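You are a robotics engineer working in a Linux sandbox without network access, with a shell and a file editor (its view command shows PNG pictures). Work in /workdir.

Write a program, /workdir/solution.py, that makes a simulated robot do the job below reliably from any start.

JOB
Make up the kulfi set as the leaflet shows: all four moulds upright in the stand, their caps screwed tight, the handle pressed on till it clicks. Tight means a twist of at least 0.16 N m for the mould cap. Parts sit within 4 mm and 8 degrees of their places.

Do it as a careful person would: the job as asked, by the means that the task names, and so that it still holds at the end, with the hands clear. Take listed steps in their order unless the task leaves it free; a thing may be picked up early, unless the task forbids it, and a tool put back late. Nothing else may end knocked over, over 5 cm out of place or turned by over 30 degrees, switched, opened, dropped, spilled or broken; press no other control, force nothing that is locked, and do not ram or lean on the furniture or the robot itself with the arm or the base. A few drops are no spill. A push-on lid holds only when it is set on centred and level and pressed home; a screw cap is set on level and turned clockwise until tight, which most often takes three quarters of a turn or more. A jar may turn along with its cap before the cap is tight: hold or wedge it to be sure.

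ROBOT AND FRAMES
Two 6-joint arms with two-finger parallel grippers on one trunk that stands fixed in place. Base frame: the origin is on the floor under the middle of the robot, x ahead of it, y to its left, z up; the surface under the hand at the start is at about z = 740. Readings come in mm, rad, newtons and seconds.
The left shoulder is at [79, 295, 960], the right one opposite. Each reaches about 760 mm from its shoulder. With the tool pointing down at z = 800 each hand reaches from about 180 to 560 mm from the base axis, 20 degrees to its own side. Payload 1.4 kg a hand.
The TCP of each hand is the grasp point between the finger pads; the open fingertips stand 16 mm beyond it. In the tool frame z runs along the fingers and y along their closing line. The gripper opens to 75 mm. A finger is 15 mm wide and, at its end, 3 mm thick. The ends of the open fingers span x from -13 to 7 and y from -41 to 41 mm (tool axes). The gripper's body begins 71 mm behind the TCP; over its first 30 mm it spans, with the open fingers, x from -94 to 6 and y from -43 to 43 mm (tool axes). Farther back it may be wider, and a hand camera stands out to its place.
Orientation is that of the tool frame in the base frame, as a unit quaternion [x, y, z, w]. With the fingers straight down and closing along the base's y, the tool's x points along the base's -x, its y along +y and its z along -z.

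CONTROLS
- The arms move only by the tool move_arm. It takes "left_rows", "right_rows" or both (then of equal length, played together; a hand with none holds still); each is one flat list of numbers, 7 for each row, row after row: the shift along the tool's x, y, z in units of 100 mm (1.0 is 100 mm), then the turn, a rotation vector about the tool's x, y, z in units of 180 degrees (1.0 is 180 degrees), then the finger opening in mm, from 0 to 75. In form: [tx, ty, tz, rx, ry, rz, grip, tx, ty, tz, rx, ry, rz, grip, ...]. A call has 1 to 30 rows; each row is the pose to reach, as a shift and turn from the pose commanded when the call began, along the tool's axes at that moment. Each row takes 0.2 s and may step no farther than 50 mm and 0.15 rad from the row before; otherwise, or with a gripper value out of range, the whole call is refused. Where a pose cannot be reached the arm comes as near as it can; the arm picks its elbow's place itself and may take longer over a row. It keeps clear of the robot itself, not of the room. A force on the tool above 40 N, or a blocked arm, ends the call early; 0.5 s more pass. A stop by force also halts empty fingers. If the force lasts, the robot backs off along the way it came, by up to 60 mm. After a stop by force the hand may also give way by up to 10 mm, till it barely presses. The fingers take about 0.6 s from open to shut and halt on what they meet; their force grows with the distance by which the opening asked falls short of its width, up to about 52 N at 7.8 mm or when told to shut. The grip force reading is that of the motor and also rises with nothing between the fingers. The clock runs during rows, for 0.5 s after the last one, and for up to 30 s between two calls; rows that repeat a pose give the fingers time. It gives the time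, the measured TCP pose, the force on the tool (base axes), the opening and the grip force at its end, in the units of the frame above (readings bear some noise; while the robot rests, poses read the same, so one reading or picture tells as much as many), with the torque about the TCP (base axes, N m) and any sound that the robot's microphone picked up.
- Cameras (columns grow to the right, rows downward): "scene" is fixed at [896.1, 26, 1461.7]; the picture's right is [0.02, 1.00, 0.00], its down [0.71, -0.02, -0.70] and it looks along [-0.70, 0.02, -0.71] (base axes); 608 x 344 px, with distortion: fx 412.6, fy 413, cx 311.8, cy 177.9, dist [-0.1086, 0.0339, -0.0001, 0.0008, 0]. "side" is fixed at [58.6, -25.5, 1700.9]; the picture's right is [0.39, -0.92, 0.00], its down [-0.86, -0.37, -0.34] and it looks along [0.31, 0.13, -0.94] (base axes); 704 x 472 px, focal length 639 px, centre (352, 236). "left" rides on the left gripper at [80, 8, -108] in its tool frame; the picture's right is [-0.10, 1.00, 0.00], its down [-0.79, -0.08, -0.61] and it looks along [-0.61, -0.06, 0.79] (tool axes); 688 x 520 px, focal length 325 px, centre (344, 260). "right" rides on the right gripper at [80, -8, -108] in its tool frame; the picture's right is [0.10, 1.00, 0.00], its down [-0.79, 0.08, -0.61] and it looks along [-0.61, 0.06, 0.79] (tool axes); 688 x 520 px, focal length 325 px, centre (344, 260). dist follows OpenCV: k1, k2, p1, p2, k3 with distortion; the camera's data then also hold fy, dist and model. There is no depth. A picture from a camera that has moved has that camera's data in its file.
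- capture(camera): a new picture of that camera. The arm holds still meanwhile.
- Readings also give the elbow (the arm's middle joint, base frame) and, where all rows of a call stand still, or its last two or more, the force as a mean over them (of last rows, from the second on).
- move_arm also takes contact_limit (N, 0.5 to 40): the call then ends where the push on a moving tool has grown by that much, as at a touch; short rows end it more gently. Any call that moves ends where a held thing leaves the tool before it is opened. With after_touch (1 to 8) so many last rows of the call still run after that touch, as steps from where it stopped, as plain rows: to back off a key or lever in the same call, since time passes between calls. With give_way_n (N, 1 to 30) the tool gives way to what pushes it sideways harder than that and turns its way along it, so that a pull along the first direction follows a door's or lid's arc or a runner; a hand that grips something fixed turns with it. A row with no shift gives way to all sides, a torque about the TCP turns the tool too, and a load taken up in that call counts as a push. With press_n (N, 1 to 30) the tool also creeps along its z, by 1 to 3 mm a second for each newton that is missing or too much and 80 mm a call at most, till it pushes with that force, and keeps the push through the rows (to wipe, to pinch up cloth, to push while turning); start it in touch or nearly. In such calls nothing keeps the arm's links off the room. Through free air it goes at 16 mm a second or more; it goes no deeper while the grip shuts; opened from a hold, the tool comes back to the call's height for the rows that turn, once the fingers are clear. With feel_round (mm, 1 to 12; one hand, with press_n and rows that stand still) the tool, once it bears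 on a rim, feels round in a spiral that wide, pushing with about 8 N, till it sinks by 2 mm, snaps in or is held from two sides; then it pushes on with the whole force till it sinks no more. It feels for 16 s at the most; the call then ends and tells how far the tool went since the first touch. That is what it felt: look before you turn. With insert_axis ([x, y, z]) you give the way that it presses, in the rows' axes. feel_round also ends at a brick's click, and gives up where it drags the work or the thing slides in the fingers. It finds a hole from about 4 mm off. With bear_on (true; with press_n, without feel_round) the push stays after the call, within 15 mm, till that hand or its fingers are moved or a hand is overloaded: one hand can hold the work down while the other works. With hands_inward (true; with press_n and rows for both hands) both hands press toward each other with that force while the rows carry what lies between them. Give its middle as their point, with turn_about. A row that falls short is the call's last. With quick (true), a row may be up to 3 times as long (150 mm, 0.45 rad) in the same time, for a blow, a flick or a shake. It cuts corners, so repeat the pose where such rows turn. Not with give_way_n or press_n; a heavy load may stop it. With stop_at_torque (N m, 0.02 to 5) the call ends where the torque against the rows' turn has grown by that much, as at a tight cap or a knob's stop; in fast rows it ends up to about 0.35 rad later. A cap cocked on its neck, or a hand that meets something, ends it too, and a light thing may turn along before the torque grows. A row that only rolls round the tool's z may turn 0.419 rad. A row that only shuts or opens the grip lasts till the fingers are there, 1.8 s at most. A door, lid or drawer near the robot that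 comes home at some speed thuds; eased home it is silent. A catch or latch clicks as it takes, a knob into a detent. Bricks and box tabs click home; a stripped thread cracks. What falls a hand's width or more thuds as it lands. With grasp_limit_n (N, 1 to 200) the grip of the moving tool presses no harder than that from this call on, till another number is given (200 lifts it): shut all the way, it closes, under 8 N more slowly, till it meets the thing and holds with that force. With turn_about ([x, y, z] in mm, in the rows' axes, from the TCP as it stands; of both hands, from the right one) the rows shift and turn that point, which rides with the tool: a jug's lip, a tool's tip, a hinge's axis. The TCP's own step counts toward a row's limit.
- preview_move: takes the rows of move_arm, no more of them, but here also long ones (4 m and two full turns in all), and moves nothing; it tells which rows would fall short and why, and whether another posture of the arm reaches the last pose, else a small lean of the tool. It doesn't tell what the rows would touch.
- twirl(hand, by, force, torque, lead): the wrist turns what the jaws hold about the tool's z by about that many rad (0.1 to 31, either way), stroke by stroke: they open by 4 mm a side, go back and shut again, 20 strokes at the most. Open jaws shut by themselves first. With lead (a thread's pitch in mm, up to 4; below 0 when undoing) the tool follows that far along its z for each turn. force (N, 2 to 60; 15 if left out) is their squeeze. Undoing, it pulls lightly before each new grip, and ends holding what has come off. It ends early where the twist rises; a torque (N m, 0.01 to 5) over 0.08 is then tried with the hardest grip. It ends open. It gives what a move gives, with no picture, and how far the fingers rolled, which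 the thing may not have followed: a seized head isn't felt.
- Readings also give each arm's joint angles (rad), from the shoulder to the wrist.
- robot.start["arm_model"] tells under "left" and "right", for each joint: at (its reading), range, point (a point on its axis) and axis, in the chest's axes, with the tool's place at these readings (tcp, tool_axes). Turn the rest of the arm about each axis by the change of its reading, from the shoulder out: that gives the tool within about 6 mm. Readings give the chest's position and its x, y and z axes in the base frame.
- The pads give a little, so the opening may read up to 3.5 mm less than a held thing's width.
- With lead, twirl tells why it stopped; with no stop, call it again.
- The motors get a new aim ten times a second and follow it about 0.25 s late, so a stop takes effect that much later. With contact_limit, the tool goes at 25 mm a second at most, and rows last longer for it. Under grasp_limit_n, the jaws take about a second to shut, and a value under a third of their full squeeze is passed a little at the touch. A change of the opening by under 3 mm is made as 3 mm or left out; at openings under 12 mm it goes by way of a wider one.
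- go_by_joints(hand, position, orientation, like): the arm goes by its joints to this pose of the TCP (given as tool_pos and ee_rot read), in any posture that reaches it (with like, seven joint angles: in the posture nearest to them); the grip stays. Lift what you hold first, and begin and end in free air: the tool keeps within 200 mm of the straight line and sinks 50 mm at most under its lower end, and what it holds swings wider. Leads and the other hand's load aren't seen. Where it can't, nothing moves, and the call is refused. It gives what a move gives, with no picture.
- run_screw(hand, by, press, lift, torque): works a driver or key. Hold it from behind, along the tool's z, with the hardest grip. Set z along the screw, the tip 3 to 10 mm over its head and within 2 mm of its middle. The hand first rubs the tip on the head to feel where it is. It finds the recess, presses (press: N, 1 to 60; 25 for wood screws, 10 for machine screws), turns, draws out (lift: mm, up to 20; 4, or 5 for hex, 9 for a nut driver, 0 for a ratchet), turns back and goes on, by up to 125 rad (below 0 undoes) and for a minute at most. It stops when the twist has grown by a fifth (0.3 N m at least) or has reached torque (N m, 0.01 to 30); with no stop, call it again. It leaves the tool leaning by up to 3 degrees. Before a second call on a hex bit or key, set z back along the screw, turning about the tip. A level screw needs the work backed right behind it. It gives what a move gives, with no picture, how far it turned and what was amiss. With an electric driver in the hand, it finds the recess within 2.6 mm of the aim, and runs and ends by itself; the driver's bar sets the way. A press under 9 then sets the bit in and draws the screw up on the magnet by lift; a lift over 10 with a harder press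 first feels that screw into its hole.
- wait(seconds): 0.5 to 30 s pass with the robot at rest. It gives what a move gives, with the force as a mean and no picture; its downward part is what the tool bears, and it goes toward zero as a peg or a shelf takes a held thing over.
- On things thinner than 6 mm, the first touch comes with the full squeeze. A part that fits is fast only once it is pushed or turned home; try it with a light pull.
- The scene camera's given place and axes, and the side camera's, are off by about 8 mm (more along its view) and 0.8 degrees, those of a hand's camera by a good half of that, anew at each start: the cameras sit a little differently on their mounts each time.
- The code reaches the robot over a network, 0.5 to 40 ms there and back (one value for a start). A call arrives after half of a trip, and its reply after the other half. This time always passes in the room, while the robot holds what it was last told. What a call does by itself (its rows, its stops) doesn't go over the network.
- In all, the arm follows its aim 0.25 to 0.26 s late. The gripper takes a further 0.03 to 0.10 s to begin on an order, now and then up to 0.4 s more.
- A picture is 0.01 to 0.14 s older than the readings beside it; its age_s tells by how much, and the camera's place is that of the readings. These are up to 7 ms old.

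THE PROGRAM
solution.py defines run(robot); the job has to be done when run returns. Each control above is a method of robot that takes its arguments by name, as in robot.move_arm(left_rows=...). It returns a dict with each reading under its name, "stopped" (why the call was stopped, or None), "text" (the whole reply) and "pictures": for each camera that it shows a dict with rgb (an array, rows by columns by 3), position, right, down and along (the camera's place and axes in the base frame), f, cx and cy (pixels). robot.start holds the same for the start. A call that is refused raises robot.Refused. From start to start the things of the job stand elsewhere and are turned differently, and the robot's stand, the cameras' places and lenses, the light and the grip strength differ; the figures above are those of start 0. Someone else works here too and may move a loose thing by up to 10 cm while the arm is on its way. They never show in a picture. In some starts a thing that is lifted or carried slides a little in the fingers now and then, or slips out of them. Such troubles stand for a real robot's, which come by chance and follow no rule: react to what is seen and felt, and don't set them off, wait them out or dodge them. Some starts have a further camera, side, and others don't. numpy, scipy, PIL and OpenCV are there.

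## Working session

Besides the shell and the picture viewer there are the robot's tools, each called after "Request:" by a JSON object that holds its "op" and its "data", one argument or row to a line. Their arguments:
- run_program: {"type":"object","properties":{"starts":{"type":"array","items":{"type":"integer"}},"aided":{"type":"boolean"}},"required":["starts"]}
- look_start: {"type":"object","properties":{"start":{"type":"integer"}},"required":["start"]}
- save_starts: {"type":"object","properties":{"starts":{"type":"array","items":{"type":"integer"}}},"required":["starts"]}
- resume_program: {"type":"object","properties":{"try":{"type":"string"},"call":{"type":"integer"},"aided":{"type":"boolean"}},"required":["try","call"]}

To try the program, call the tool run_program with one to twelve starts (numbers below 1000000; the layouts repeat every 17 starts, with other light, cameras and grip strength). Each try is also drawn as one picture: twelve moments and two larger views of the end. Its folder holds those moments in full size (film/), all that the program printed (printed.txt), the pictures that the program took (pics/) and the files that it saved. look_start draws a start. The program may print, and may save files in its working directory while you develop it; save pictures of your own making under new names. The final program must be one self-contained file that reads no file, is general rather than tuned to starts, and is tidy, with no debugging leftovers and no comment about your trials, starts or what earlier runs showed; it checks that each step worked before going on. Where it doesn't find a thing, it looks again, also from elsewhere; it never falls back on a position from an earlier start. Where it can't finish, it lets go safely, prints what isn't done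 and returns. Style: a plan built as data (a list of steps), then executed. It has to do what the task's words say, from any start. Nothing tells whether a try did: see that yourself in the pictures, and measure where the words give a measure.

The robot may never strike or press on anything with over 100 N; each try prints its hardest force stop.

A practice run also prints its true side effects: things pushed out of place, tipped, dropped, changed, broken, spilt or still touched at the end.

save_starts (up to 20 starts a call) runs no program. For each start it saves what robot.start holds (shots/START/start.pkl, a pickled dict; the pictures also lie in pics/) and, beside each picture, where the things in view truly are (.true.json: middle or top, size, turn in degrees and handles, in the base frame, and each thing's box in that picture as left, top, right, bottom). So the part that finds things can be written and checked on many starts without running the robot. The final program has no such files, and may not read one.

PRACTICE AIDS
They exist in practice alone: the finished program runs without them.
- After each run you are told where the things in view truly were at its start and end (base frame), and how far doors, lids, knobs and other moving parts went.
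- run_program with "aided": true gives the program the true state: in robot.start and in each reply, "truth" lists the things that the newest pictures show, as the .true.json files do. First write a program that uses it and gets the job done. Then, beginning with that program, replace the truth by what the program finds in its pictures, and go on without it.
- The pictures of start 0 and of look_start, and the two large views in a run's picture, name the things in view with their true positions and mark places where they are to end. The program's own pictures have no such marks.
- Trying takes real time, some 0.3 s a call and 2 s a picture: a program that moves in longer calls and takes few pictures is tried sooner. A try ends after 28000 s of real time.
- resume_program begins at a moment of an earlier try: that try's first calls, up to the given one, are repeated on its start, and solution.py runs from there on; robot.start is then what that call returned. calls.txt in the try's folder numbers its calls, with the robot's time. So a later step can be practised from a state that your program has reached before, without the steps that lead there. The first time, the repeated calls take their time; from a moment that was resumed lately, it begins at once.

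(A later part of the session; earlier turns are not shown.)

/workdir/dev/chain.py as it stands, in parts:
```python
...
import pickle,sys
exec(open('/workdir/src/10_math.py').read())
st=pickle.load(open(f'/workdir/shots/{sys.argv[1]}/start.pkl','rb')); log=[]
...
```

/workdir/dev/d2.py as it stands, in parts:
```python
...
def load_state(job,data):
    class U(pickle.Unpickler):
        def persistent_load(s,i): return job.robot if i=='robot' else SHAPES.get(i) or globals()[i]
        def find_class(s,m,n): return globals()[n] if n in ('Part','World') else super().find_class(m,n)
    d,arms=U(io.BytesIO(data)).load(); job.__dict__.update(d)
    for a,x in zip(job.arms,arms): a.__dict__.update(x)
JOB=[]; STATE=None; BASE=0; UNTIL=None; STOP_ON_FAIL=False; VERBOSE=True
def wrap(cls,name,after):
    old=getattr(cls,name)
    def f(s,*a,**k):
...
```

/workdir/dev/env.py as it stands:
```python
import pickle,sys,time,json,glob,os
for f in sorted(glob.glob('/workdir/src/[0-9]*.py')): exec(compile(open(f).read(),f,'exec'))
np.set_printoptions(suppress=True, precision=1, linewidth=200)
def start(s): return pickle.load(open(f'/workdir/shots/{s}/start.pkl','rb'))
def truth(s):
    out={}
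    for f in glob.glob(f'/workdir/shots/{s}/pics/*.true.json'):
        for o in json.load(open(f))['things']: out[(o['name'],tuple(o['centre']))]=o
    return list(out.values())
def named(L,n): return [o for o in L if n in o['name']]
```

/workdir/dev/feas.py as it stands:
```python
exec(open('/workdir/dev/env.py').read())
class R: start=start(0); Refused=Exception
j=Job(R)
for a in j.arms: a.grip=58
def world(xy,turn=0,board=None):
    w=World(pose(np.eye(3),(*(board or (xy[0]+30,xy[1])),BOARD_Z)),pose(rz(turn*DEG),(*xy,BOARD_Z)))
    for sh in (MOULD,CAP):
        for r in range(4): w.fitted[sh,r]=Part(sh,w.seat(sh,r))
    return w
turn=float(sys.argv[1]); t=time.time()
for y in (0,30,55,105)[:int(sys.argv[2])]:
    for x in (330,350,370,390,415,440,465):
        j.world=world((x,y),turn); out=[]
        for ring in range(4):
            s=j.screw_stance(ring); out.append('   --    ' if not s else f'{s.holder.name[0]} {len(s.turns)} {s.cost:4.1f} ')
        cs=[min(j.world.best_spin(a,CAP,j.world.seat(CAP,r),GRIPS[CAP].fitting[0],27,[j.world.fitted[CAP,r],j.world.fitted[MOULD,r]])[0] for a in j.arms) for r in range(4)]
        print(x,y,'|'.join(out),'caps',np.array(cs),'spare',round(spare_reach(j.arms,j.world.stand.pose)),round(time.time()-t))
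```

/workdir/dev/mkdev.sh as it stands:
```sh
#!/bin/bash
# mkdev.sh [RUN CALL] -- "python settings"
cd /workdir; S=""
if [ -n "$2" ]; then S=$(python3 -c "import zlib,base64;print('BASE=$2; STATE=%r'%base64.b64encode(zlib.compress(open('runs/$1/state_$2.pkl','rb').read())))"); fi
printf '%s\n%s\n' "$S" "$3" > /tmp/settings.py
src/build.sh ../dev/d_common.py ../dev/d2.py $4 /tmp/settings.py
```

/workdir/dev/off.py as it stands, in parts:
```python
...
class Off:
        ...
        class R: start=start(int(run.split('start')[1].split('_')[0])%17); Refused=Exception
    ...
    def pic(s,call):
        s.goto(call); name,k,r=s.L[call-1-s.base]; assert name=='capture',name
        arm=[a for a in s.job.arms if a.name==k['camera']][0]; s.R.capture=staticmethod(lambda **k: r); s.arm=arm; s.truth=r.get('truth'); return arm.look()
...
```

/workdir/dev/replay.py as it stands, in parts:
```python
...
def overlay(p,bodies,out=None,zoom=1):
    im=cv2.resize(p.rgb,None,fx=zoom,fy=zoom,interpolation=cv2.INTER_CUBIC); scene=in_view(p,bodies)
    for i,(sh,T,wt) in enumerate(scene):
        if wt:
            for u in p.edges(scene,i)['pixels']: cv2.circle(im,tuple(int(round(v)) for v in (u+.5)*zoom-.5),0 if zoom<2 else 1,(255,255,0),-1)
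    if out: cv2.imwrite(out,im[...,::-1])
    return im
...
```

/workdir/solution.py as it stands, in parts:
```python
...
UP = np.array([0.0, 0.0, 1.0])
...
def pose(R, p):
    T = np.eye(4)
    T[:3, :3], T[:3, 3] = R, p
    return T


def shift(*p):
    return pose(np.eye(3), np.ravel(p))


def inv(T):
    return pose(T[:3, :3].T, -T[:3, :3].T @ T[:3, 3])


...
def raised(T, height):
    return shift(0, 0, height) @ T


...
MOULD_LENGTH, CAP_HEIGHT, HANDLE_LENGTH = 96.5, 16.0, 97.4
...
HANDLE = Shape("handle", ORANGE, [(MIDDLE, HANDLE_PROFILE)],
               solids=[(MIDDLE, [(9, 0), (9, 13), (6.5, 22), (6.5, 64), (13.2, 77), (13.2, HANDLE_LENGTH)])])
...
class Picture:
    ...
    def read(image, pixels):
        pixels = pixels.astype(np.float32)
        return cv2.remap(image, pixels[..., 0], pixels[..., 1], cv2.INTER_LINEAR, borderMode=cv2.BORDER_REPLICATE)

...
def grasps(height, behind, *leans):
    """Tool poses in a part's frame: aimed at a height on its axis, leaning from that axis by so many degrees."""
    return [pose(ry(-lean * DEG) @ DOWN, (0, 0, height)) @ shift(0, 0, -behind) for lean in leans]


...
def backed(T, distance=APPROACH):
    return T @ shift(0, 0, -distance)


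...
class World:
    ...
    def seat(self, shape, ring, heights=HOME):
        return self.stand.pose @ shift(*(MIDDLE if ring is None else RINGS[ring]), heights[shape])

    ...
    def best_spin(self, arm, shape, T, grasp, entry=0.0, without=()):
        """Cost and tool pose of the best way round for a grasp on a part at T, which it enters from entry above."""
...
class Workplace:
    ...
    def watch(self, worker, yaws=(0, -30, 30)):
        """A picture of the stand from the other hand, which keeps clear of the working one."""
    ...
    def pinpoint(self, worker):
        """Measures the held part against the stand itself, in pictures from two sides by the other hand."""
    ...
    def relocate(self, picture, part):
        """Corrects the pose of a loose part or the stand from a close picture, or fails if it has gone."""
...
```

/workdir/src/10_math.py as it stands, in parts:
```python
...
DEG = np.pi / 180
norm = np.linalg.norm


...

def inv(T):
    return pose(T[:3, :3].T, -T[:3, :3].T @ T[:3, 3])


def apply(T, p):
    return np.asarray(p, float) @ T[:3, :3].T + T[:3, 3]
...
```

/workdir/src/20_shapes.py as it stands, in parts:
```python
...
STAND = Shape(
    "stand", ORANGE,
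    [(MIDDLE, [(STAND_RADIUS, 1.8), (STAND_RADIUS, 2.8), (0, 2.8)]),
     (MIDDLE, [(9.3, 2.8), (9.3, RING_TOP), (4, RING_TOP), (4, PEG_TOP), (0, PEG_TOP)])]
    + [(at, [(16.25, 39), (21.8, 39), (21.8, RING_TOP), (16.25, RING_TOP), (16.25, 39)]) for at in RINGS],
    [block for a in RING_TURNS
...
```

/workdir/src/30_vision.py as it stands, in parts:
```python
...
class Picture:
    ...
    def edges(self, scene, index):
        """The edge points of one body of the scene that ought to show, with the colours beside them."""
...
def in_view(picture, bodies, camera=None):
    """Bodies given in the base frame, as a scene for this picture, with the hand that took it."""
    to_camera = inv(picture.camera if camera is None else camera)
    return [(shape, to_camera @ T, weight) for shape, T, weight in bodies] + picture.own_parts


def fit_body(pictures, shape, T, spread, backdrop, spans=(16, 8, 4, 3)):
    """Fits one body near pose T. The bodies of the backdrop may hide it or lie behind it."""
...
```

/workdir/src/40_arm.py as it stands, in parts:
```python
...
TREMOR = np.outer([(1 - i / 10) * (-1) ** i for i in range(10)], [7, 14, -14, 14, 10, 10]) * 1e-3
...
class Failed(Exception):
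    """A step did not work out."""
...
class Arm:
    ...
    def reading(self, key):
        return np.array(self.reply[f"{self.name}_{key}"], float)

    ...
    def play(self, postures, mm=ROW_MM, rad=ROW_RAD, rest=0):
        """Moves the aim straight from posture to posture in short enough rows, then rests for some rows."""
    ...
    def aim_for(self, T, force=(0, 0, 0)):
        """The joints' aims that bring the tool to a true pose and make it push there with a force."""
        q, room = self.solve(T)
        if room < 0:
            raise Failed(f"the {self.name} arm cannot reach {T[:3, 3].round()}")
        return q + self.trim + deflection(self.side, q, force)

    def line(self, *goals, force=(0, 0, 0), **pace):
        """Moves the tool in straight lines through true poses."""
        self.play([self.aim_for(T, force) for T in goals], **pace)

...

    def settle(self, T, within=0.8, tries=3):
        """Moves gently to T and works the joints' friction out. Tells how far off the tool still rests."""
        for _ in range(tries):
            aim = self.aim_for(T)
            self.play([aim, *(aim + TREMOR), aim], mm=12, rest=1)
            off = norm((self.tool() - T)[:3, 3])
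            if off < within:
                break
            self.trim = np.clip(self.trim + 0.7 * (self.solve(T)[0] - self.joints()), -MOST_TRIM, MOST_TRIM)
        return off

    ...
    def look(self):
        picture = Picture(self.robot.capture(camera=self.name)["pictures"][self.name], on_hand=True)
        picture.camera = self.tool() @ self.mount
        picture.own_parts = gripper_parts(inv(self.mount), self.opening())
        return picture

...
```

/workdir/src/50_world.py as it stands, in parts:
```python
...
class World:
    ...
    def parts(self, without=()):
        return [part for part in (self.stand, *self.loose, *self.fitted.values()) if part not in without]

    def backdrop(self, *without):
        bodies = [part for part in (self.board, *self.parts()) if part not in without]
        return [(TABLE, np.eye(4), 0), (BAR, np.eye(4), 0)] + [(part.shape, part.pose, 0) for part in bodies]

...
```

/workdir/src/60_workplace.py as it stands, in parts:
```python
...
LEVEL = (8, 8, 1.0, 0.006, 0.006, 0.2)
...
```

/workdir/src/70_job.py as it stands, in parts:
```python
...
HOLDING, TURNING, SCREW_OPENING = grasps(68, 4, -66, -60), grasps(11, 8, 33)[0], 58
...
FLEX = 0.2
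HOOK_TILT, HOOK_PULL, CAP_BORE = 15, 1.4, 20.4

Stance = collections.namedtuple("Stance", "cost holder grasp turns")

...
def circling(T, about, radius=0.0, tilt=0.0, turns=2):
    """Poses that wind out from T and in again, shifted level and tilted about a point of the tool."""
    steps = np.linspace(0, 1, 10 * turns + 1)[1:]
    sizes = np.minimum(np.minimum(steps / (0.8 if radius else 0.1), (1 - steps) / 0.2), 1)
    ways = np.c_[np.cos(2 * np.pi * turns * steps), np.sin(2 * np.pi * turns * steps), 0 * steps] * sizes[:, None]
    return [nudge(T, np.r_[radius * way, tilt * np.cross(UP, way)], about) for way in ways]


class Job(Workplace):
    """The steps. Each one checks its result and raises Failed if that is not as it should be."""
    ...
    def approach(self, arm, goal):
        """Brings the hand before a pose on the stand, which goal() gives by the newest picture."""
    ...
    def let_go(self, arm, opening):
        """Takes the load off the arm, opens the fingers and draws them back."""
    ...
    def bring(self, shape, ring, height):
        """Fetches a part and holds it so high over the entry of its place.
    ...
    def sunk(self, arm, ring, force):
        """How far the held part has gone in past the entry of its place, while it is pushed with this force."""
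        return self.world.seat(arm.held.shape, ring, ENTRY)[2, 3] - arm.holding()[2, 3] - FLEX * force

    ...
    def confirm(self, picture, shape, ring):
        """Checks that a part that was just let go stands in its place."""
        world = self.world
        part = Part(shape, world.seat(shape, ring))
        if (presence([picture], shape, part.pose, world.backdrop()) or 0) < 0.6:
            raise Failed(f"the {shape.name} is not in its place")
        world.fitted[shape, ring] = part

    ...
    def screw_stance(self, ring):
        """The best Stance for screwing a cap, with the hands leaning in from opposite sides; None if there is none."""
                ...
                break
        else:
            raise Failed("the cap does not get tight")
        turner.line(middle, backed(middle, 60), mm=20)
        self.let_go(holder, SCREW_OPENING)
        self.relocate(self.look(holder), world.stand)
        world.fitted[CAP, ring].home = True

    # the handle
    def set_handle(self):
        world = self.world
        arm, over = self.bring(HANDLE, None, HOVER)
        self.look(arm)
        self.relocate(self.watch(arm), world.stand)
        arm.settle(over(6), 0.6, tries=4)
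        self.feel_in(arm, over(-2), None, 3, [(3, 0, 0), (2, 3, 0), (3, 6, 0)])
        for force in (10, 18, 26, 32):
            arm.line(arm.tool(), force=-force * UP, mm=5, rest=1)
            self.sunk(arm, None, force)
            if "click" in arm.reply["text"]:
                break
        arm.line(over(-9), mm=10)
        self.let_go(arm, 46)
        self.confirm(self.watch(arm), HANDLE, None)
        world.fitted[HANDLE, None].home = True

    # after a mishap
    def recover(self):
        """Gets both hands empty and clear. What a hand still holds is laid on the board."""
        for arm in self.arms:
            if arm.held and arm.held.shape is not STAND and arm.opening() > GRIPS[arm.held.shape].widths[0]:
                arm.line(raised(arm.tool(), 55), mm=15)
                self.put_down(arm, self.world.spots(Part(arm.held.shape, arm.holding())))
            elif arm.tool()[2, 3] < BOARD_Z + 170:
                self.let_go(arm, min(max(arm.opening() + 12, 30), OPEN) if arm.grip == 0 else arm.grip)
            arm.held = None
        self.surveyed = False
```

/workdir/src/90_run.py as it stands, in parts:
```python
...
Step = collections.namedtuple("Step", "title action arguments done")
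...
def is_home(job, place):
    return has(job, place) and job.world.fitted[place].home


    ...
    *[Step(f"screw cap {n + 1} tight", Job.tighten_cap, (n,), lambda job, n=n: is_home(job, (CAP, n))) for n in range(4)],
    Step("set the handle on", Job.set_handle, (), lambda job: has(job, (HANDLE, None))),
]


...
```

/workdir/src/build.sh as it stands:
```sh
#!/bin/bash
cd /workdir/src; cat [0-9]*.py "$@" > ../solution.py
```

View /workdir/start0/pics/000_scene.png

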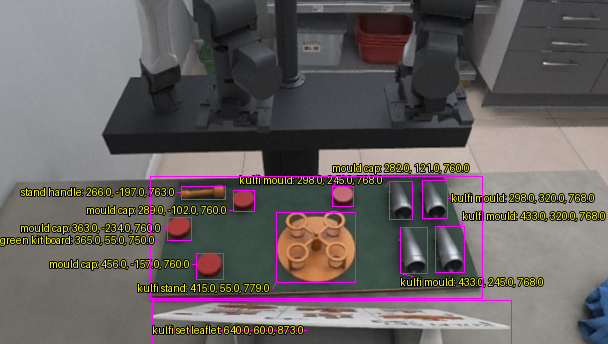

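```bash
cd /workdir; python3 - <<'EOF'
import re
p='src/70_job.py'; s=open(p).read()
a=s.index('    # the handle\n'); b=s.index('    # after a mishap')
s=s[:a]+'''    # the handle
    def find_peg(self, arm, T):
        """Lets the held handle bear lightly on the peg at tool pose T, and trembles and circles till it slips on."""
        arm.line(T, force=-1.5 * UP, mm=3, rest=1)
        for radius in (0, 0, 2.5, 5):
            arm.line(T, *circling(T, arm.held.pose[:3, 3], radius), force=-2 * UP, mm=6) if radius else arm.tremble(T, -2 * UP)
            if self.sunk(arm, None, 2) > 4:
                return True
        return False

    def set_handle(self):
        arm, over = self.bring(HANDLE, None, 60)
        for _ in range(3):
            arm.settle(over(60))
            self.pinpoint(arm)
            arm.settle(over(7), tries=4)
            if self.find_peg(arm, over(-2)):
                self.pinpoint(arm)
                if self.sunk(arm, None, 0) > 3.5:
                    break
            arm.line(raised(arm.tool(), 15), over(60), mm=10)
        else:
            raise Failed("the handle does not go onto its peg")
        self.let_go(arm, 46)
        self.confirm(self.watch(arm), HANDLE, None)

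    def press_handle(self):
        """Presses on the handle's top with the shut fingertips, harder and harder till it clicks."""
        world, handle = self.world, self.world.fitted[HANDLE, None]
        options = [(*world.best_spin(arm, HANDLE, world.seat(HANDLE, None), PRESSING, without=[handle]), arm) for arm in self.arms]
        cost, tool, arm = min(options, key=lambda option: option[0])
        if tool is None:
            raise Failed("no hand reaches the top of the handle")
        on_stand = inv(world.stand.pose) @ tool
        goal = lambda: world.stand.pose @ on_stand
        arm.grip = 0.0
        self.approach(arm, goal)
        arm.settle(raised(goal(), 14), tries=4)
        for force in (4, 10, 16, 21, 26, 30):
            arm.line(raised(goal(), 3), force=-force * UP, mm=8, rest=2)
            print(force, (arm.tool() - goal())[:3, 3], arm.reading("ft_force"), np.degrees(arm.tool()[:2, 2]), (arm.command - goal())[:3, 3])
            if "click" in arm.reply["text"]:
                handle.home = True
                break
        arm.line(goal(), raised(goal(), 20), backed(goal()), mm=15, rest=1)
        self.relocate(self.look(arm), world.stand)

'''+s[b:]
s=s.replace('HOOK_TILT, HOOK_PULL, CAP_BORE = 15, 1.4, 20.4\n','HOOK_TILT, HOOK_PULL, CAP_BORE = 15, 1.4, 20.4\nPRESSING = grasps(HANDLE_LENGTH, 14, 0)[0] @ shift(1.5, 0, 0)\n')
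open(p,'w').write(s)
p='src/40_arm.py'; s=open(p).read()
s=s.replace('''    def settle(self, T, within=0.8, tries=3):''','''    def tremble(self, T, force=(0, 0, 0)):
        aim = self.aim_for(T, force)
        self.play([aim, *(aim + TREMOR), aim], mm=12, rest=1)

    def settle(self, T, within=0.8, tries=3):''')
s=s.replace('''            aim = self.aim_for(T)
            self.play([aim, *(aim + TREMOR), aim], mm=12, rest=1)
            off''','''            self.tremble(T)
            off''')
open(p,'w').write(s)
p='src/90_run.py'; s=open(p).read()
s=s.replace('''(HANDLE, None))),
]''','''(HANDLE, None))),
    Step("press the handle till it clicks", Job.press_handle, (), lambda job: is_home(job, (HANDLE, None))),
]''')
open(p,'w').write(s)
EOF
dev/mkdev.sh 029_start0 610 "STOP_ON_FAIL=True; VERBOSE=True"; python3 -c "import ast;ast.parse(open('solution.py').read())"
```

```text
(no output)
```

Request:
{"op": "resume_program", "data": {
  "try": "029_start0",
  "call": 610,
  "aided": true
}}

```text
start 0: the program ran to its end; ended at 1197 s after 60 calls; force stops 0; side effects: none; picture: runs/032_start0/film.png
truly, at the start (base frame, mm): kulfi mould middle [298.0, 245.0, 768.0], turned -90.0 degrees; kulfi mould middle [298.0, 320.0, 768.0], turned -90.0 degrees; kulfi mould middle [433.0, 245.0, 768.0], turned -90.0 degrees; kulfi mould middle [433.0, 320.0, 768.0], turned -90.0 degrees; mould cap middle [282.0, 121.0, 760.0], turned 65.0 degrees; mould cap middle [363.0, -234.0, 760.0], turned -110.0 degrees; mould cap middle [456.0, -157.0, 760.0], turned 74.0 degrees; mould cap middle [289.0, -102.0, 760.0], turned 138.0 degrees; stand handle middle [266.0, -197.0, 763.0], turned -87.0 degrees; green kit board middle [365.0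, 55.0, 750.0], turned -90.0 degrees; kulfi stand middle [415.0, 55.0, 779.0], turned -90.0 degrees; kulfi set leaflet middle [640.0, 60.0, 873.0], turned -94.0 degrees
truly, at the end (base frame, mm): kulfi mould middle [401.0, 51.0, 804.0], turned -108.0 degrees; kulfi mould middle [408.0, -25.0, 804.0], turned -147.0 degrees; kulfi mould middle [332.0, -32.0, 804.0], turned -171.0 degrees; kulfi mould middle [324.0, 43.0, 804.0], turned -178.0 degrees; mould cap middle [324.0, 43.0, 849.0], turned 144.0 degrees; mould cap middle [408.0, -25.0, 849.0], turned 17.0 degrees; mould cap middle [332.0, -32.0, 849.0], turned -88.0 degrees; mould cap middle [401.0, 51.0, 849.0], turned 66.0 degrees; stand handle middle [366.0, 9.0, 845.0], turned -81.0 degrees; kulfi stand middle [366.0, 9.0, 779.0], turned -85.0 degrees; green kit board middle [365.0, 55.0, 750.0], turned -90.0 degrees; kulfi set leaflet middle [640.0, 60.0, 873.0], turned -94.0 degrees
    #617 settle 1.3 [ 264.5 -154.9  792.2] trim [-2.7 -7.1  4.7 -0.1  1.9 -1.5]
     #618 settle 0.8 [ 264.8 -160.7  771. ] trim [-2.7 -7.1  4.7 -0.1  1.9 -1.5]
     #619 shut handle right 25.6 [ 269.8 -158.9  770.9] z [  3.  -23.6 -86.8]
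     #621 held handle [ 268.2 -186.8  809.8] tilt 88.8 dir 90 | true [269.0, -185.0, 810.0] tilt 87 off [-0.8 -1.8 -0.2] in tool [35.8  2.4 17.6] [-54.8  -3.5 -16.4]
     #625 settle 1.0 [363.7   5.1 954.4] trim [-8.4 -9.3  0.1  5.2 -8.4 -0.8]
     #629 seen stand [367.4  10.7 779.9] tilt 0.0 dir -140 | true [367.0, 9.0, 779.0] tilt 0 off [0.4 1.7 0.9]
     #633 settle 0.4 [364.7   6.7 902.1] trim [ -7.6  -9.3   0.5   1.7 -12.5  -0.9]
     #635 sunk 5.8 2 F [0.5 1.3 0.9] tilt 0.6
     #639 seen stand [367.1   9.5 780.1] tilt 0.1 dir -50 | true [366.0, 9.0, 779.0] tilt 0 off [1.1 0.5 1.1]
     #639 sunk 7.6 0 F [1.  0.4 0.6] tilt 0.9
       presence handle 1.0
#644 == press the handle till it clicks  (real 122, busy 117, t None)
     #647 seen stand [367.1   9.4 780.1] tilt 0.0 dir 122 | true [366.0, 8.0, 779.0] tilt 0 off [1.1 1.4 1.1]
     #649 settle 0.6 [368.3  10.3 921.2] trim [ 1.1  4.  -0.9 -2.5  0.4 -0.4]
4 [-1.8  1.1  2.3] [ 1.3 -2.1  5.6] [-0.7  0.5] [-14.6  -9.2  -4.3]
10 [-3.6  2.3  0.9] [ 0.5 -1.7  9.1] [-1.   0.8] [-24.   -2.9 -21.7]
    >> 42 heard: snap
16 [-5.6  3.6 -1.4] [-0.8 -0.6 13.9] [-1.4  1. ] [-33.8   4.1 -38.2]
21 [-6.5  3.8 -2.6] [-1.6  1.4 18.2] [-1.6  1.1] [-42.5  10.3 -51.2]
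26 [-7.9  5.  -4.6] [-1.1 -1.1 22.6] [-1.8  1.6] [-51.4  16.8 -63.6]
30 [-8.6  5.1 -7.5] [ 0.2 -0.7 25.6] [-2.1  1.8] [-58.7  22.3 -72.9]
     #657 seen stand [367.9  10.7 780.2] tilt 0.0 dir -36 | true [366.0, 9.0, 779.0] tilt 0 off [1.9 1.7 1.2]
#657 == press the handle till it clicks  (real 157, busy 152, t None)
     #659 seen stand [368.   10.9 779.8] tilt 0.0 dir 62 | true [366.0, 9.0, 779.0] tilt 0 off [2.  1.9 0.8]
     #662 settle 0.7 [369.2  11.7 921.1] trim [ 1.8  1.9  3.8 -8.2  1.9  1. ]
4 [-2.9  2.   1.2] [ 0.5 -0.8  4. ] [-0.8  0.5] [-14.1  -9.   -4.4]
10 [-3.6  2.5  0.1] [ 0.4 -0.4  7.6] [-1.   0.5] [-23.5  -2.6 -21.9]
16 [-4.2  3.1 -1.2] [-0.4 -0.5 13.4] [-1.1  0.7] [-33.5   4.4 -38.4]
21 [-5.1  3.2 -2.2] [ 0.4 -1.3 18.6] [-0.9  1.2] [-42.2  10.6 -51.4]
26 [-6.3  4.4 -4.6] [-2.1  0.5 22. ] [-1.3  1.5] [-51.2  17.2 -63.7]
30 [-6.9  4.6 -6. ] [ 0.5 -3.3 26. ] [-1.5  1.7] [-58.6  22.6 -73. ]
#670 FAILED at ['press_handle', 'f', 'relocate']
<run_path>.Failed: the stand is not where it was
end real 185 calls 60
```

View /workdir/runs/032_start0/film.png

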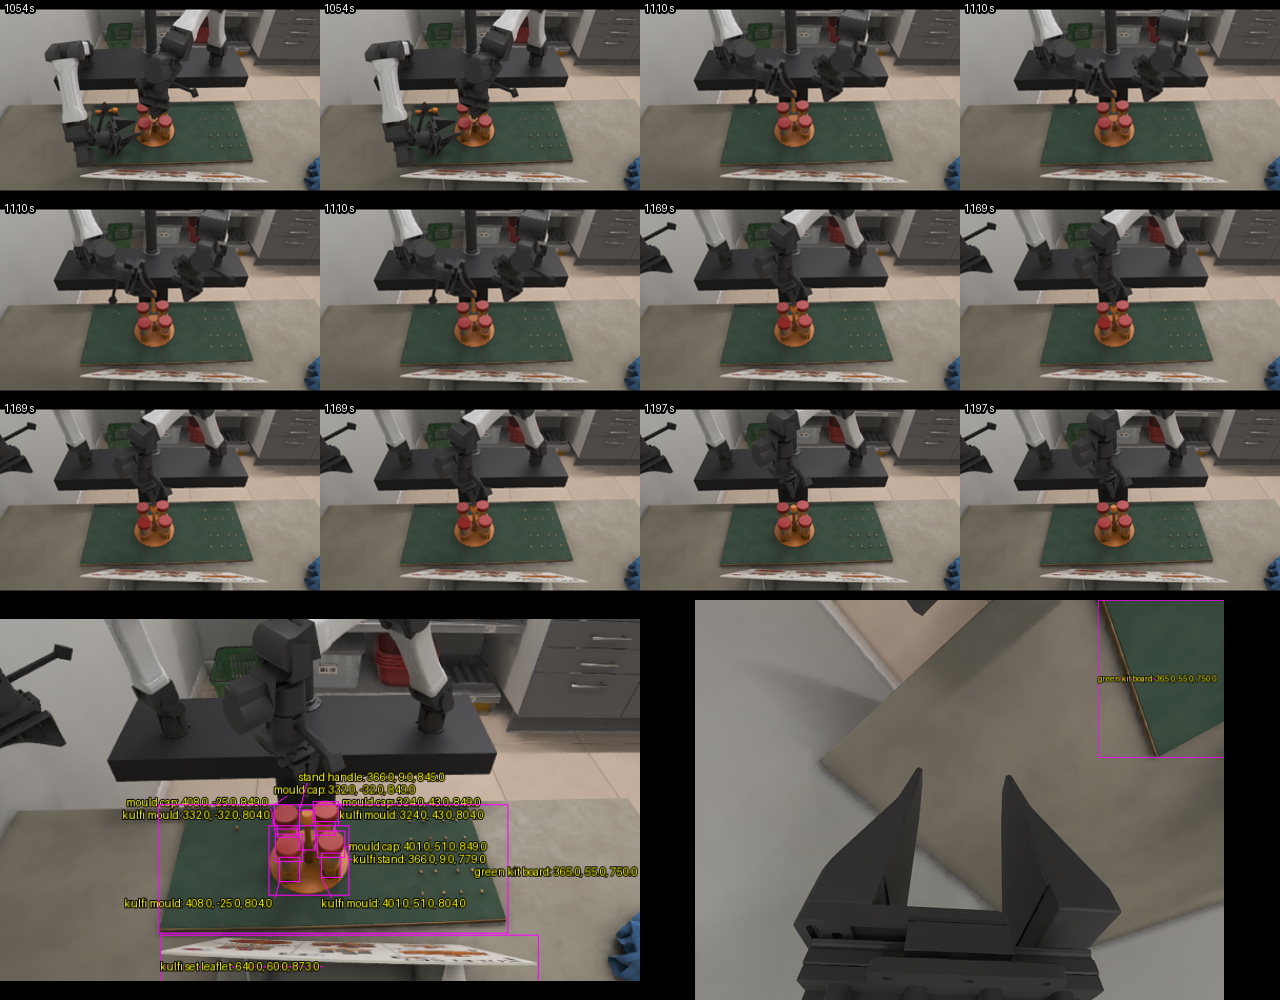

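```bash
cd /workdir; cat dev/off.py; ls runs/032_start0 runs/032_start0/pics | tail -40; grep -n "" runs/032_start0/calls.txt | tail -30
```

```text
# offline: job state from a run + pictures from its log.  J=Off(run,state_call); p=J.pic(call)
exec(open('/workdir/dev/replay.py').read()); exec(open('/workdir/dev/d2.py').read().split('_run=run')[0])
class Off:
    def __init__(s,run,n,base=0,k=None,state_run=None):
        s.L=pickle.load(open(f'/workdir/runs/{run}/log.pkl','rb')); s.base=base
        class R: start=start(int(run.split('start')[1].split('_')[0])%17); Refused=Exception
        s.R=R; s.job=Job(Tap(R)); load_state(s.job,open(f'/workdir/runs/{state_run or run}/state_{n}.pkl','rb').read()); s.world=s.job.world
    def goto(s,call):
        for name,k,r in s.L[:call-s.base]:
            if name=='move_arm':
                s.job.arms[0].reply.update(r)
    def pic(s,call):
        s.goto(call); name,k,r=s.L[call-1-s.base]; assert name=='capture',name
        arm=[a for a in s.job.arms if a.name==k['camera']][0]; s.R.capture=staticmethod(lambda **k: r); s.arm=arm; s.truth=r.get('truth'); return arm.look()
    def calls(s,a=0,b=None):
        for i,(name,k,r) in list(enumerate(s.L,1+s.base))[a and a-1-s.base:b and b-s.base]:
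            if name=='capture': print(i,'capture',k['camera']); continue
            h='left' if 'left_rows' in k else 'right'; print(i,h,len(k[h+'_rows'])//7,'t',r['t'],r[h+'_tool_pos'],'F',r[h+'_ft_force'],'M',r[h+'_wrist_torque'],'g',r[h+'_grip_width'],*[l for l in extra(r) if 'stops so far' not in l])
film.png
log.pkl
pics
printed.txt
solution.py
state_610.pkl
state_617.pkl
state_618.pkl
state_625.pkl
state_633.pkl
state_644.pkl
state_649.pkl
state_657.pkl
state_662.pkl

runs/032_start0/pics:
671_right.json
671_right.png
676_right.json
676_right.png
682_right.json
682_right.png
688_left.json
688_left.png
691_left.json
691_left.png
699_left.json
699_left.png
701_left.json
701_left.png
706_left.json
706_left.png
709_left.json
709_left.png
720_left.json
720_left.png
722_left.json
722_left.png
733_left.json
733_left.png
641:641 1140.3 s move_arm
642:642 1141.4 s move_arm
643:643 1144.4 s move_arm
644:644 1144.4 s capture
645:645 1149.8 s move_arm
646:646 1154.2 s move_arm
647:647 1154.3 s capture
648:648 1157.9 s move_arm
649:649 1161.0 s move_arm
650:650 1162.8 s move_arm
651:651 1164.3 s move_arm
652:652 1165.8 s move_arm
653:653 1167.3 s move_arm
654:654 1168.9 s move_arm
655:655 1170.2 s move_arm
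656:656 1173.1 s move_arm
657:657 1173.2 s capture
658:658 1174.7 s move_arm
659:659 1174.7 s capture
660:660 1178.4 s move_arm
661:661 1181.5 s move_arm
662:662 1184.6 s move_arm
663:663 1186.3 s move_arm
664:664 1187.9 s move_arm
665:665 1189.4 s move_arm
666:666 1190.9 s move_arm
667:667 1192.5 s move_arm
668:668 1193.8 s move_arm
669:669 1196.7 s move_arm
670:670 1196.7 s capture
```

```bash
cd /workdir; cat dev/replay.py; cat > /tmp/a.py <<'EOF'
exec(open('/workdir/dev/off.py').read())
J=Off('032_start0',662,610); ims=[]
for c in (657,659,670):
    p=J.pic(c); w=J.world
    f=fit_body([p],STAND,w.stand.pose,LEVEL,w.backdrop(w.stand)); print(c,f.share,f.found,f.x)
    ims.append(p.rgb)
cv2.imwrite('/tmp/m1.png',np.hstack(ims[1:])[...,::-1])
print(J.L[41][2]['text']); print(J.L[41][2].keys())
EOF
python3 /tmp/a.py
```

```text
# offline replay of a logged run: Replay(run,start) acts as the robot, returning the logged replies in order
exec(open('/workdir/dev/env.py').read()); exec(open('/workdir/dev/d_common.py').read())
class Replay:
    class Refused(Exception): pass
    def __init__(s,run,start_): s.L=pickle.load(open(f'/workdir/runs/{run}/log.pkl','rb')); s.i=0; s.start=start_
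    def __getattr__(s,name):
        def f(**k):
            n,kk,r=s.L[s.i]; assert n==name,(s.i,n,name); s.i+=1; return r
        return f
def overlay(p,bodies,out=None,zoom=1):
    im=cv2.resize(p.rgb,None,fx=zoom,fy=zoom,interpolation=cv2.INTER_CUBIC); scene=in_view(p,bodies)
    for i,(sh,T,wt) in enumerate(scene):
        if wt:
            for u in p.edges(scene,i)['pixels']: cv2.circle(im,tuple(int(round(v)) for v in (u+.5)*zoom-.5),0 if zoom<2 else 1,(255,255,0),-1)
    if out: cv2.imwrite(out,im[...,::-1])
    return im
def crop(p,bodies,point,half=70,zoom=3):
    u=p.project(apply(inv(p.camera),point)); im=np.pad(overlay(p,bodies,zoom=zoom),((400*zoom,)*2,(400*zoom,)*2,(0,0))); x,y=((np.clip(u,-300,p.size+300)+400)*zoom).astype(int)
    return im[y-half*zoom:y+half*zoom,x-half*zoom:x+half*zoom]
def sheet(ims,cols,out='/tmp/m1.png'):
    ims=list(ims)+[ims[0]*0]*(-len(ims)%cols); cv2.imwrite(out,np.vstack([np.hstack(ims[i:i+cols]) for i in range(0,len(ims),cols)])[...,::-1])
657 1.0 3.649988229864147 [-0.1 -0.9 -0.   0.   0.  -0. ]
659 1.0 5.120102400808179 [ 0.4 -0.6 -0.   0.   0.  -0. ]
670 1.0 2.7204561663866773 [-0.8  0.3 -0.   0.  -0.  -0. ]
t: 1165.8
left_tool_pos: [353.7, 1.4, 911.7]
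left_ee_rot: [0.946, 0.32, -0.036, 0.037]
left_ft_force: [-0.8, -0.6, 13.9]
left_mean force: [-0.42, -0.11, 14.01]
left_wrist_torque: [0.13, 0.0, 0.04]
left_grip_width: 0.0
left_grasp_force: 40.1
left_joint angles: [0.86, 0.538, 0.0, 1.4, 1.162, 1.477, -1.627]
left_elbow: [160.9, 182.0, 1187.0]
right_tool_pos: [244.5, -468.0, 998.0]
right_ee_rot: [0.341, 0.94, -0.001, 0.001]
right_ft_force: [-1.1, 1.8, -0.9]
right_mean force: [-1.26, 1.98, -0.88]
right_wrist_torque: [0.01, 0.01, 0.04]
right_grip_width: 46.1
right_grasp_force: 0.0
right_joint angles: [-0.733, 0.08, 0.0, 1.67, 1.389, 1.571, -0.037]
right_elbow: [91.2, -327.0, 1223.1]
left joints allow a turn about the tool's z of: [0.349, -3.84]
chest position: [-0.0, 0.4, 960.0]
chest axes: [[1.0, 0.0, 0.0002], [0.0, 1.0, 0.0], [-0.0002, 0.0, 1.0]]
heard: snap
dict_keys(['stopped', 'text', 't', 'left_tool_pos', 'left_ee_rot', 'left_ft_force', 'left_mean force', 'left_wrist_torque', 'left_grip_width', 'left_grasp_force', 'left_joint angles', 'left_elbow', 'right_tool_pos', 'right_ee_rot', 'right_ft_force', 'right_mean force', 'right_wrist_torque', 'right_grip_width', 'right_grasp_force', 'right_joint angles', 'right_elbow', "left joints allow a turn about the tool's z of", 'chest position', 'chest axes', 'heard', 'truth', 'pictures'])
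```

View /tmp/m1.png

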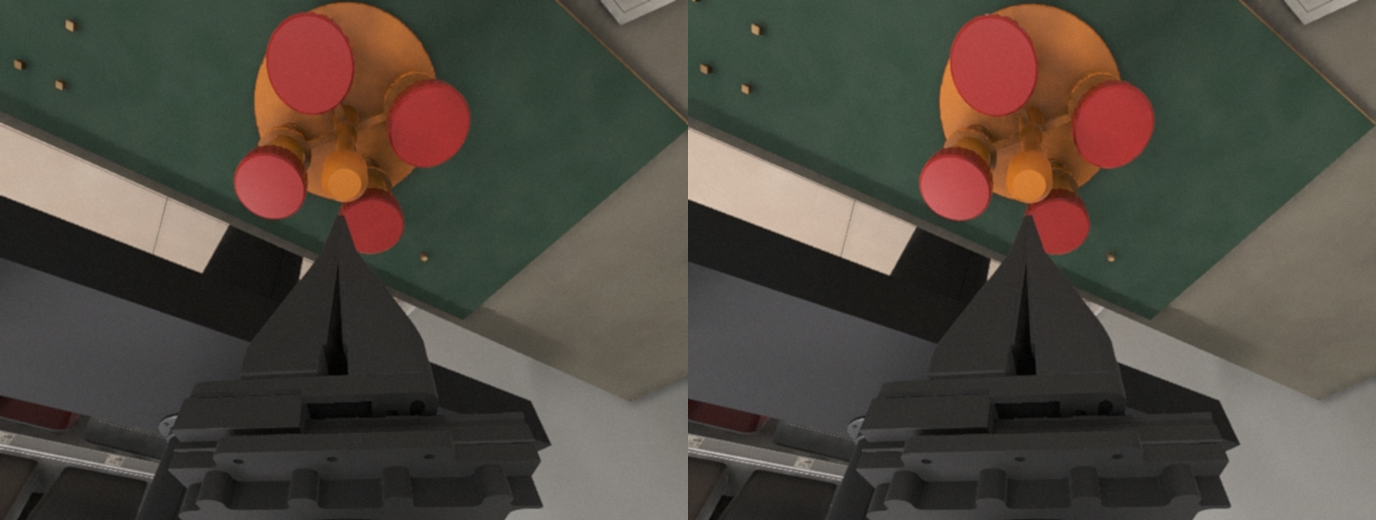

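```bash
cd /workdir; cat > /tmp/a.py <<'EOF'
exec(open('/workdir/dev/off.py').read())
J=Off('032_start0',662,610); ims=[]
for c in (659,670):
    p=J.pic(c); w=J.world
    b=[(STAND,w.stand.pose,1)]+w.backdrop(w.stand)
    e=p.edges(in_view(p,b),0); print(len(e['share']),e['share'].sum(),(e['before']!=e['after']).sum(),collections.Counter(zip(e['before'],e['after'])))
    ims.append(overlay(p,b)); print(w.stand.pose[:3,3],w.board.pose[:3,3], np.degrees(w.board.pose[:2,2]))
cv2.imwrite('/tmp/m1.png',np.hstack(ims)[...,::-1])
print(J.L[41][2]['heard'])
EOF
python3 /tmp/a.py
```

```text
48 40.777640767558864 7 Counter({(np.int64(2), np.int64(2)): 41, (np.int64(5), np.int64(2)): 6, (np.int64(2), np.int64(5)): 1})
[368.   10.9 751.9] [364.3  55.4 751.9] [ 0. -0.]
47 39.846499130449025 8 Counter({(np.int64(2), np.int64(2)): 39, (np.int64(5), np.int64(2)): 6, (np.int64(2), np.int64(5)): 2})
[368.   10.9 751.9] [364.3  55.4 751.9] [ 0. -0.]
snap
```

View /tmp/m1.png

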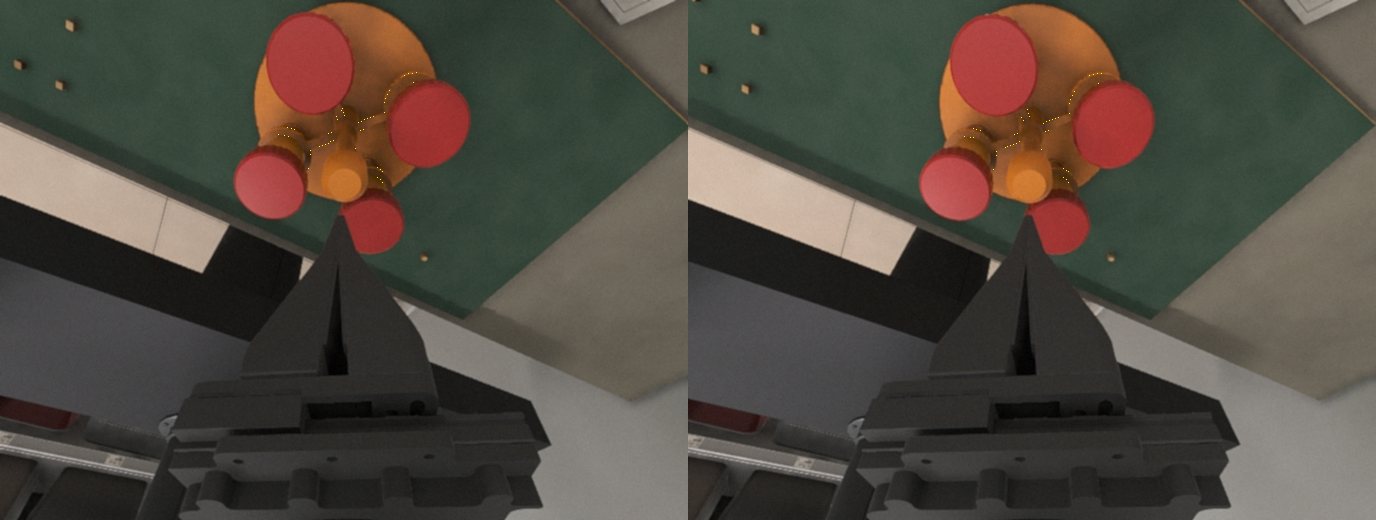

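```bash
cd /workdir; cat > /tmp/a.py <<'EOF'
exec(open('/workdir/dev/off.py').read())
for run,n,b in (('032_start0',610,610),('032_start0',644,610),('032_start0',662,610)):
    J=Off(run,n,b); R=J.world.stand.pose[:3,:3]; print(n,'%.1e'%abs(R.T@R-np.eye(3)).max(),['%.1e'%abs(a.command[:3,:3].T@a.command[:3,:3]-np.eye(3)).max() for a in J.job.arms])
EOF
python3 /tmp/a.py
```

```text
610 5.5e-06 ['2.2e-16', '1.1e-16']
644 2.0e-04 ['2.2e-16', '2.2e-16']
662 4.2e-02 ['3.3e-16', '2.2e-16']
```

```bash
cd /workdir; python3 - <<'EOF'
p='src/10_math.py'; s=open(p).read()
s=s.replace('''def inv(T):
    return pose(T[:3, :3].T, -T[:3, :3].T @ T[:3, 3])


''','').replace('norm = np.linalg.norm\n','norm, inv = np.linalg.norm, np.linalg.inv\n')
open(p,'w').write(s)
p='dev/d2.py'; s=open(p).read()
s=s.replace("    for a,x in zip(job.arms,arms): a.__dict__.update(x)\n","    for a,x in zip(job.arms,arms): a.__dict__.update(x)\n    if job.world:\n        for p in [job.world.board]+job.world.parts(): p.pose=pose(Rotation.from_matrix(p.pose[:3,:3]).as_matrix(),p.pose[:3,3])\n")
open(p,'w').write(s)
EOF
cat > /tmp/a.py <<'EOF'
exec(open('/workdir/dev/env.py').read())
for k in range(17):
    T=truth(k); print(k,'board',named(T,'board')[0]['centre'],'stand',named(T,'kulfi stand')[0]['centre'],'leaf',[o['centre'] for o in named(T,'leaflet')],'handle',named(T,'handle')[0]['centre'],'caps',[[int(v) for v in o['centre'][:2]] for o in named(T,'cap')], 'side' in start(k)['pictures'])
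EOF
python3 /tmp/a.py
cat > /tmp/f.py <<'EOF'
exec(open('/workdir/dev/feas.py').read().split('turn=float')[0])
turn=float(sys.argv[1]); t=time.time()
opts=[(h,l) for h in ((-66,-60),(-72,-54,-48)) for l in (33,25,42)]
for y in (0,40):
    for x in (345,375,400,430,460):
        j.world=world((x,y),turn); out=[]
        for ring in range(4):
            o=''
            for h,l in opts:
                HOLDING=grasps(68,4,*h); TURNING=grasps(11,8,l)[0]
                s=j.screw_stance(ring); o+='-' if not s else str(len(s.turns))
            out.append(o)
        print(turn,x,y,' | '.join(out),round(time.time()-t),flush=True)
EOF
(timeout 550 python3 /tmp/f.py 0 > /tmp/f0.txt &  timeout 550 python3 /tmp/f.py 12 > /tmp/f1.txt; wait); cat /tmp/f0.txt /tmp/f1.txt
```

```text
0 board [365.0, 55.0, 750.0] stand [415.0, 55.0, 779.0] leaf [[640.0, 60.0, 873.0]] handle [266.0, -197.0, 763.0] caps [[282, 121], [363, -234], [456, -157], [289, -102]] True
1 board [465.0, 105.0, 750.0] stand [515.0, 105.0, 779.0] leaf [] handle [362.0, 175.0, 763.0] caps [[519, -224], [525, -47], [433, -224], [389, -133]] True
2 board [365.0, 55.0, 750.0] stand [415.0, 55.0, 779.0] leaf [[649.0, -13.0, 873.0]] handle [363.0, -272.0, 757.0] caps [[448, -177], [275, -216], [413, -88], [485, -277]] True
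3 board [365.0, 105.0, 750.0] stand [415.0, 105.0, 779.0] leaf [[667.0, 121.0, 873.0]] handle [445.0, -195.0, 763.0] caps [[505, -229], [326, -200], [439, -24], [284, -95]] True
4 board [465.0, 105.0, 750.0] stand [515.0, 105.0, 779.0] leaf [] handle [453.0, 237.0, 763.0] caps [[526, -224], [364, 101], [379, -203], [598, -162]] True
5 board [465.0, 55.0, 750.0] stand [515.0, 55.0, 779.0] leaf [[748.0, 154.0, 873.0]] handle [417.0, -200.0, 763.0] caps [[359, 131], [499, -271], [581, -182], [584, -272]] True
6 board [415.0, 55.0, 750.0] stand [465.0, 55.0, 779.0] leaf [[698.0, 130.0, 873.0]] handle [430.0, 163.0, 765.0] caps [[316, -50], [323, 82], [333, 162], [527, -136]] True
7 board [415.0, 5.0, 750.0] stand [465.0, 5.0, 779.0] leaf [[715.0, 20.0, 873.0]] handle [317.0, 14.0, 763.0] caps [[404, -281], [321, -294], [423, -169], [575, -265]] True
8 board [365.0, 105.0, 750.0] stand [415.0, 105.0, 779.0] leaf [[662.0, 70.0, 873.0]] handle [348.0, -65.0, 763.0] caps [[405, -211], [263, -155], [433, -26], [437, -126]] True
9 board [415.0, 105.0, 750.0] stand [465.0, 105.0, 779.0] leaf [[685.0, 174.0, 873.0]] handle [543.0, -124.0, 759.0] caps [[502, -45], [397, -27], [496, -223], [330, -155]] True
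10 board [315.0, 55.0, 750.0] stand [365.0, 55.0, 779.0] leaf [[609.0, 139.0, 873.0]] handle [210.0, -12.0, 763.0] caps [[339, -154], [223, 73], [225, -203], [340, -69]] True
11 board [415.0, -45.0, 750.0] stand [465.0, -45.0, 779.0] leaf [[706.0, -82.0, 873.0]] handle [421.0, -373.0, 757.0] caps [[382, -184], [494, -291], [317, -82], [340, -329]] True
12 board [465.0, 5.0, 750.0] stand [515.0, 5.0, 779.0] leaf [] handle [428.0, -233.0, 763.0] caps [[384, -128], [369, -305], [368, -43], [529, -231]] True
13 board [365.0, 5.0, 750.0] stand [415.0, 5.0, 779.0] leaf [[643.0, 67.0, 873.0]] handle [263.0, -215.0, 763.0] caps [[345, -321], [271, -46], [378, -134], [418, -248]] True
14 board [465.0, 5.0, 750.0] stand [515.0, 5.0, 779.0] leaf [] handle [615.0, -293.0, 758.0] caps [[465, -277], [381, -70], [574, -140], [540, -287]] True
15 board [415.0, 55.0, 750.0] stand [465.0, 55.0, 779.0] leaf [[707.0, 14.0, 873.0]] handle [323.0, -17.0, 763.0] caps [[359, -100], [465, -133], [344, -241], [461, -274]] True
16 board [315.0, -45.0, 750.0] stand [365.0, -45.0, 779.0] leaf [[614.0, -25.0, 873.0]] handle [433.0, -209.0, 763.0] caps [[262, -322], [482, -354], [220, -176], [356, -355]] True
0.0 345 0 7-9969 | 7-9969 | 7-9969 | 7-9969 6
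0.0 375 0 7-9969 | 7-9969 | 7-9969 | 7-9969 12
0.0 400 0 7-9969 | 7-9969 | 7-9969 | 7-9969 17
0.0 430 0 7-9969 | 7-9969 | 7-9969 | 7-9969 22
0.0 460 0 4-76-7 | 7-9969 | 7-9969 | 4-76-7 26
0.0 345 40 7-9969 | 7-9969 | 7-8969 | 7-9969 32
0.0 375 40 7-9969 | 7-9969 | 7-9969 | 7-9969 37
0.0 400 40 7-9959 | 7-9969 | 7-9969 | 7-9969 43
0.0 430 40 5-87-8 | 7-9969 | 7-9969 | 7-9969 48
0.0 460 40 --65-6 | 7-9969 | 7-9969 | 6-8869 53
12.0 345 0 7-9969 | ------ | 7-9969 | 7-9969 6
12.0 375 0 7-9969 | ------ | 7-9969 | 7-9969 11
12.0 400 0 7-9969 | ---969 | 7-9969 | 7-9969 16
12.0 430 0 7-9969 | ---969 | 7-9969 | 7-9969 21
12.0 460 0 5-87-8 | ---969 | 7-9969 | 5-87-8 26
12.0 345 40 7-9969 | --8969 | 7-9969 | 7-9969 32
12.0 375 40 7-9969 | 7-9969 | 7-9969 | 7-9969 37
12.0 400 40 7-9969 | 7-9969 | 7-9969 | 7-9969 43
12.0 430 40 5-87-8 | 7-9969 | 7-9969 | 7-9969 48
12.0 460 40 --75-6 | 7-9969 | 7-9969 | 6-8858 52
```

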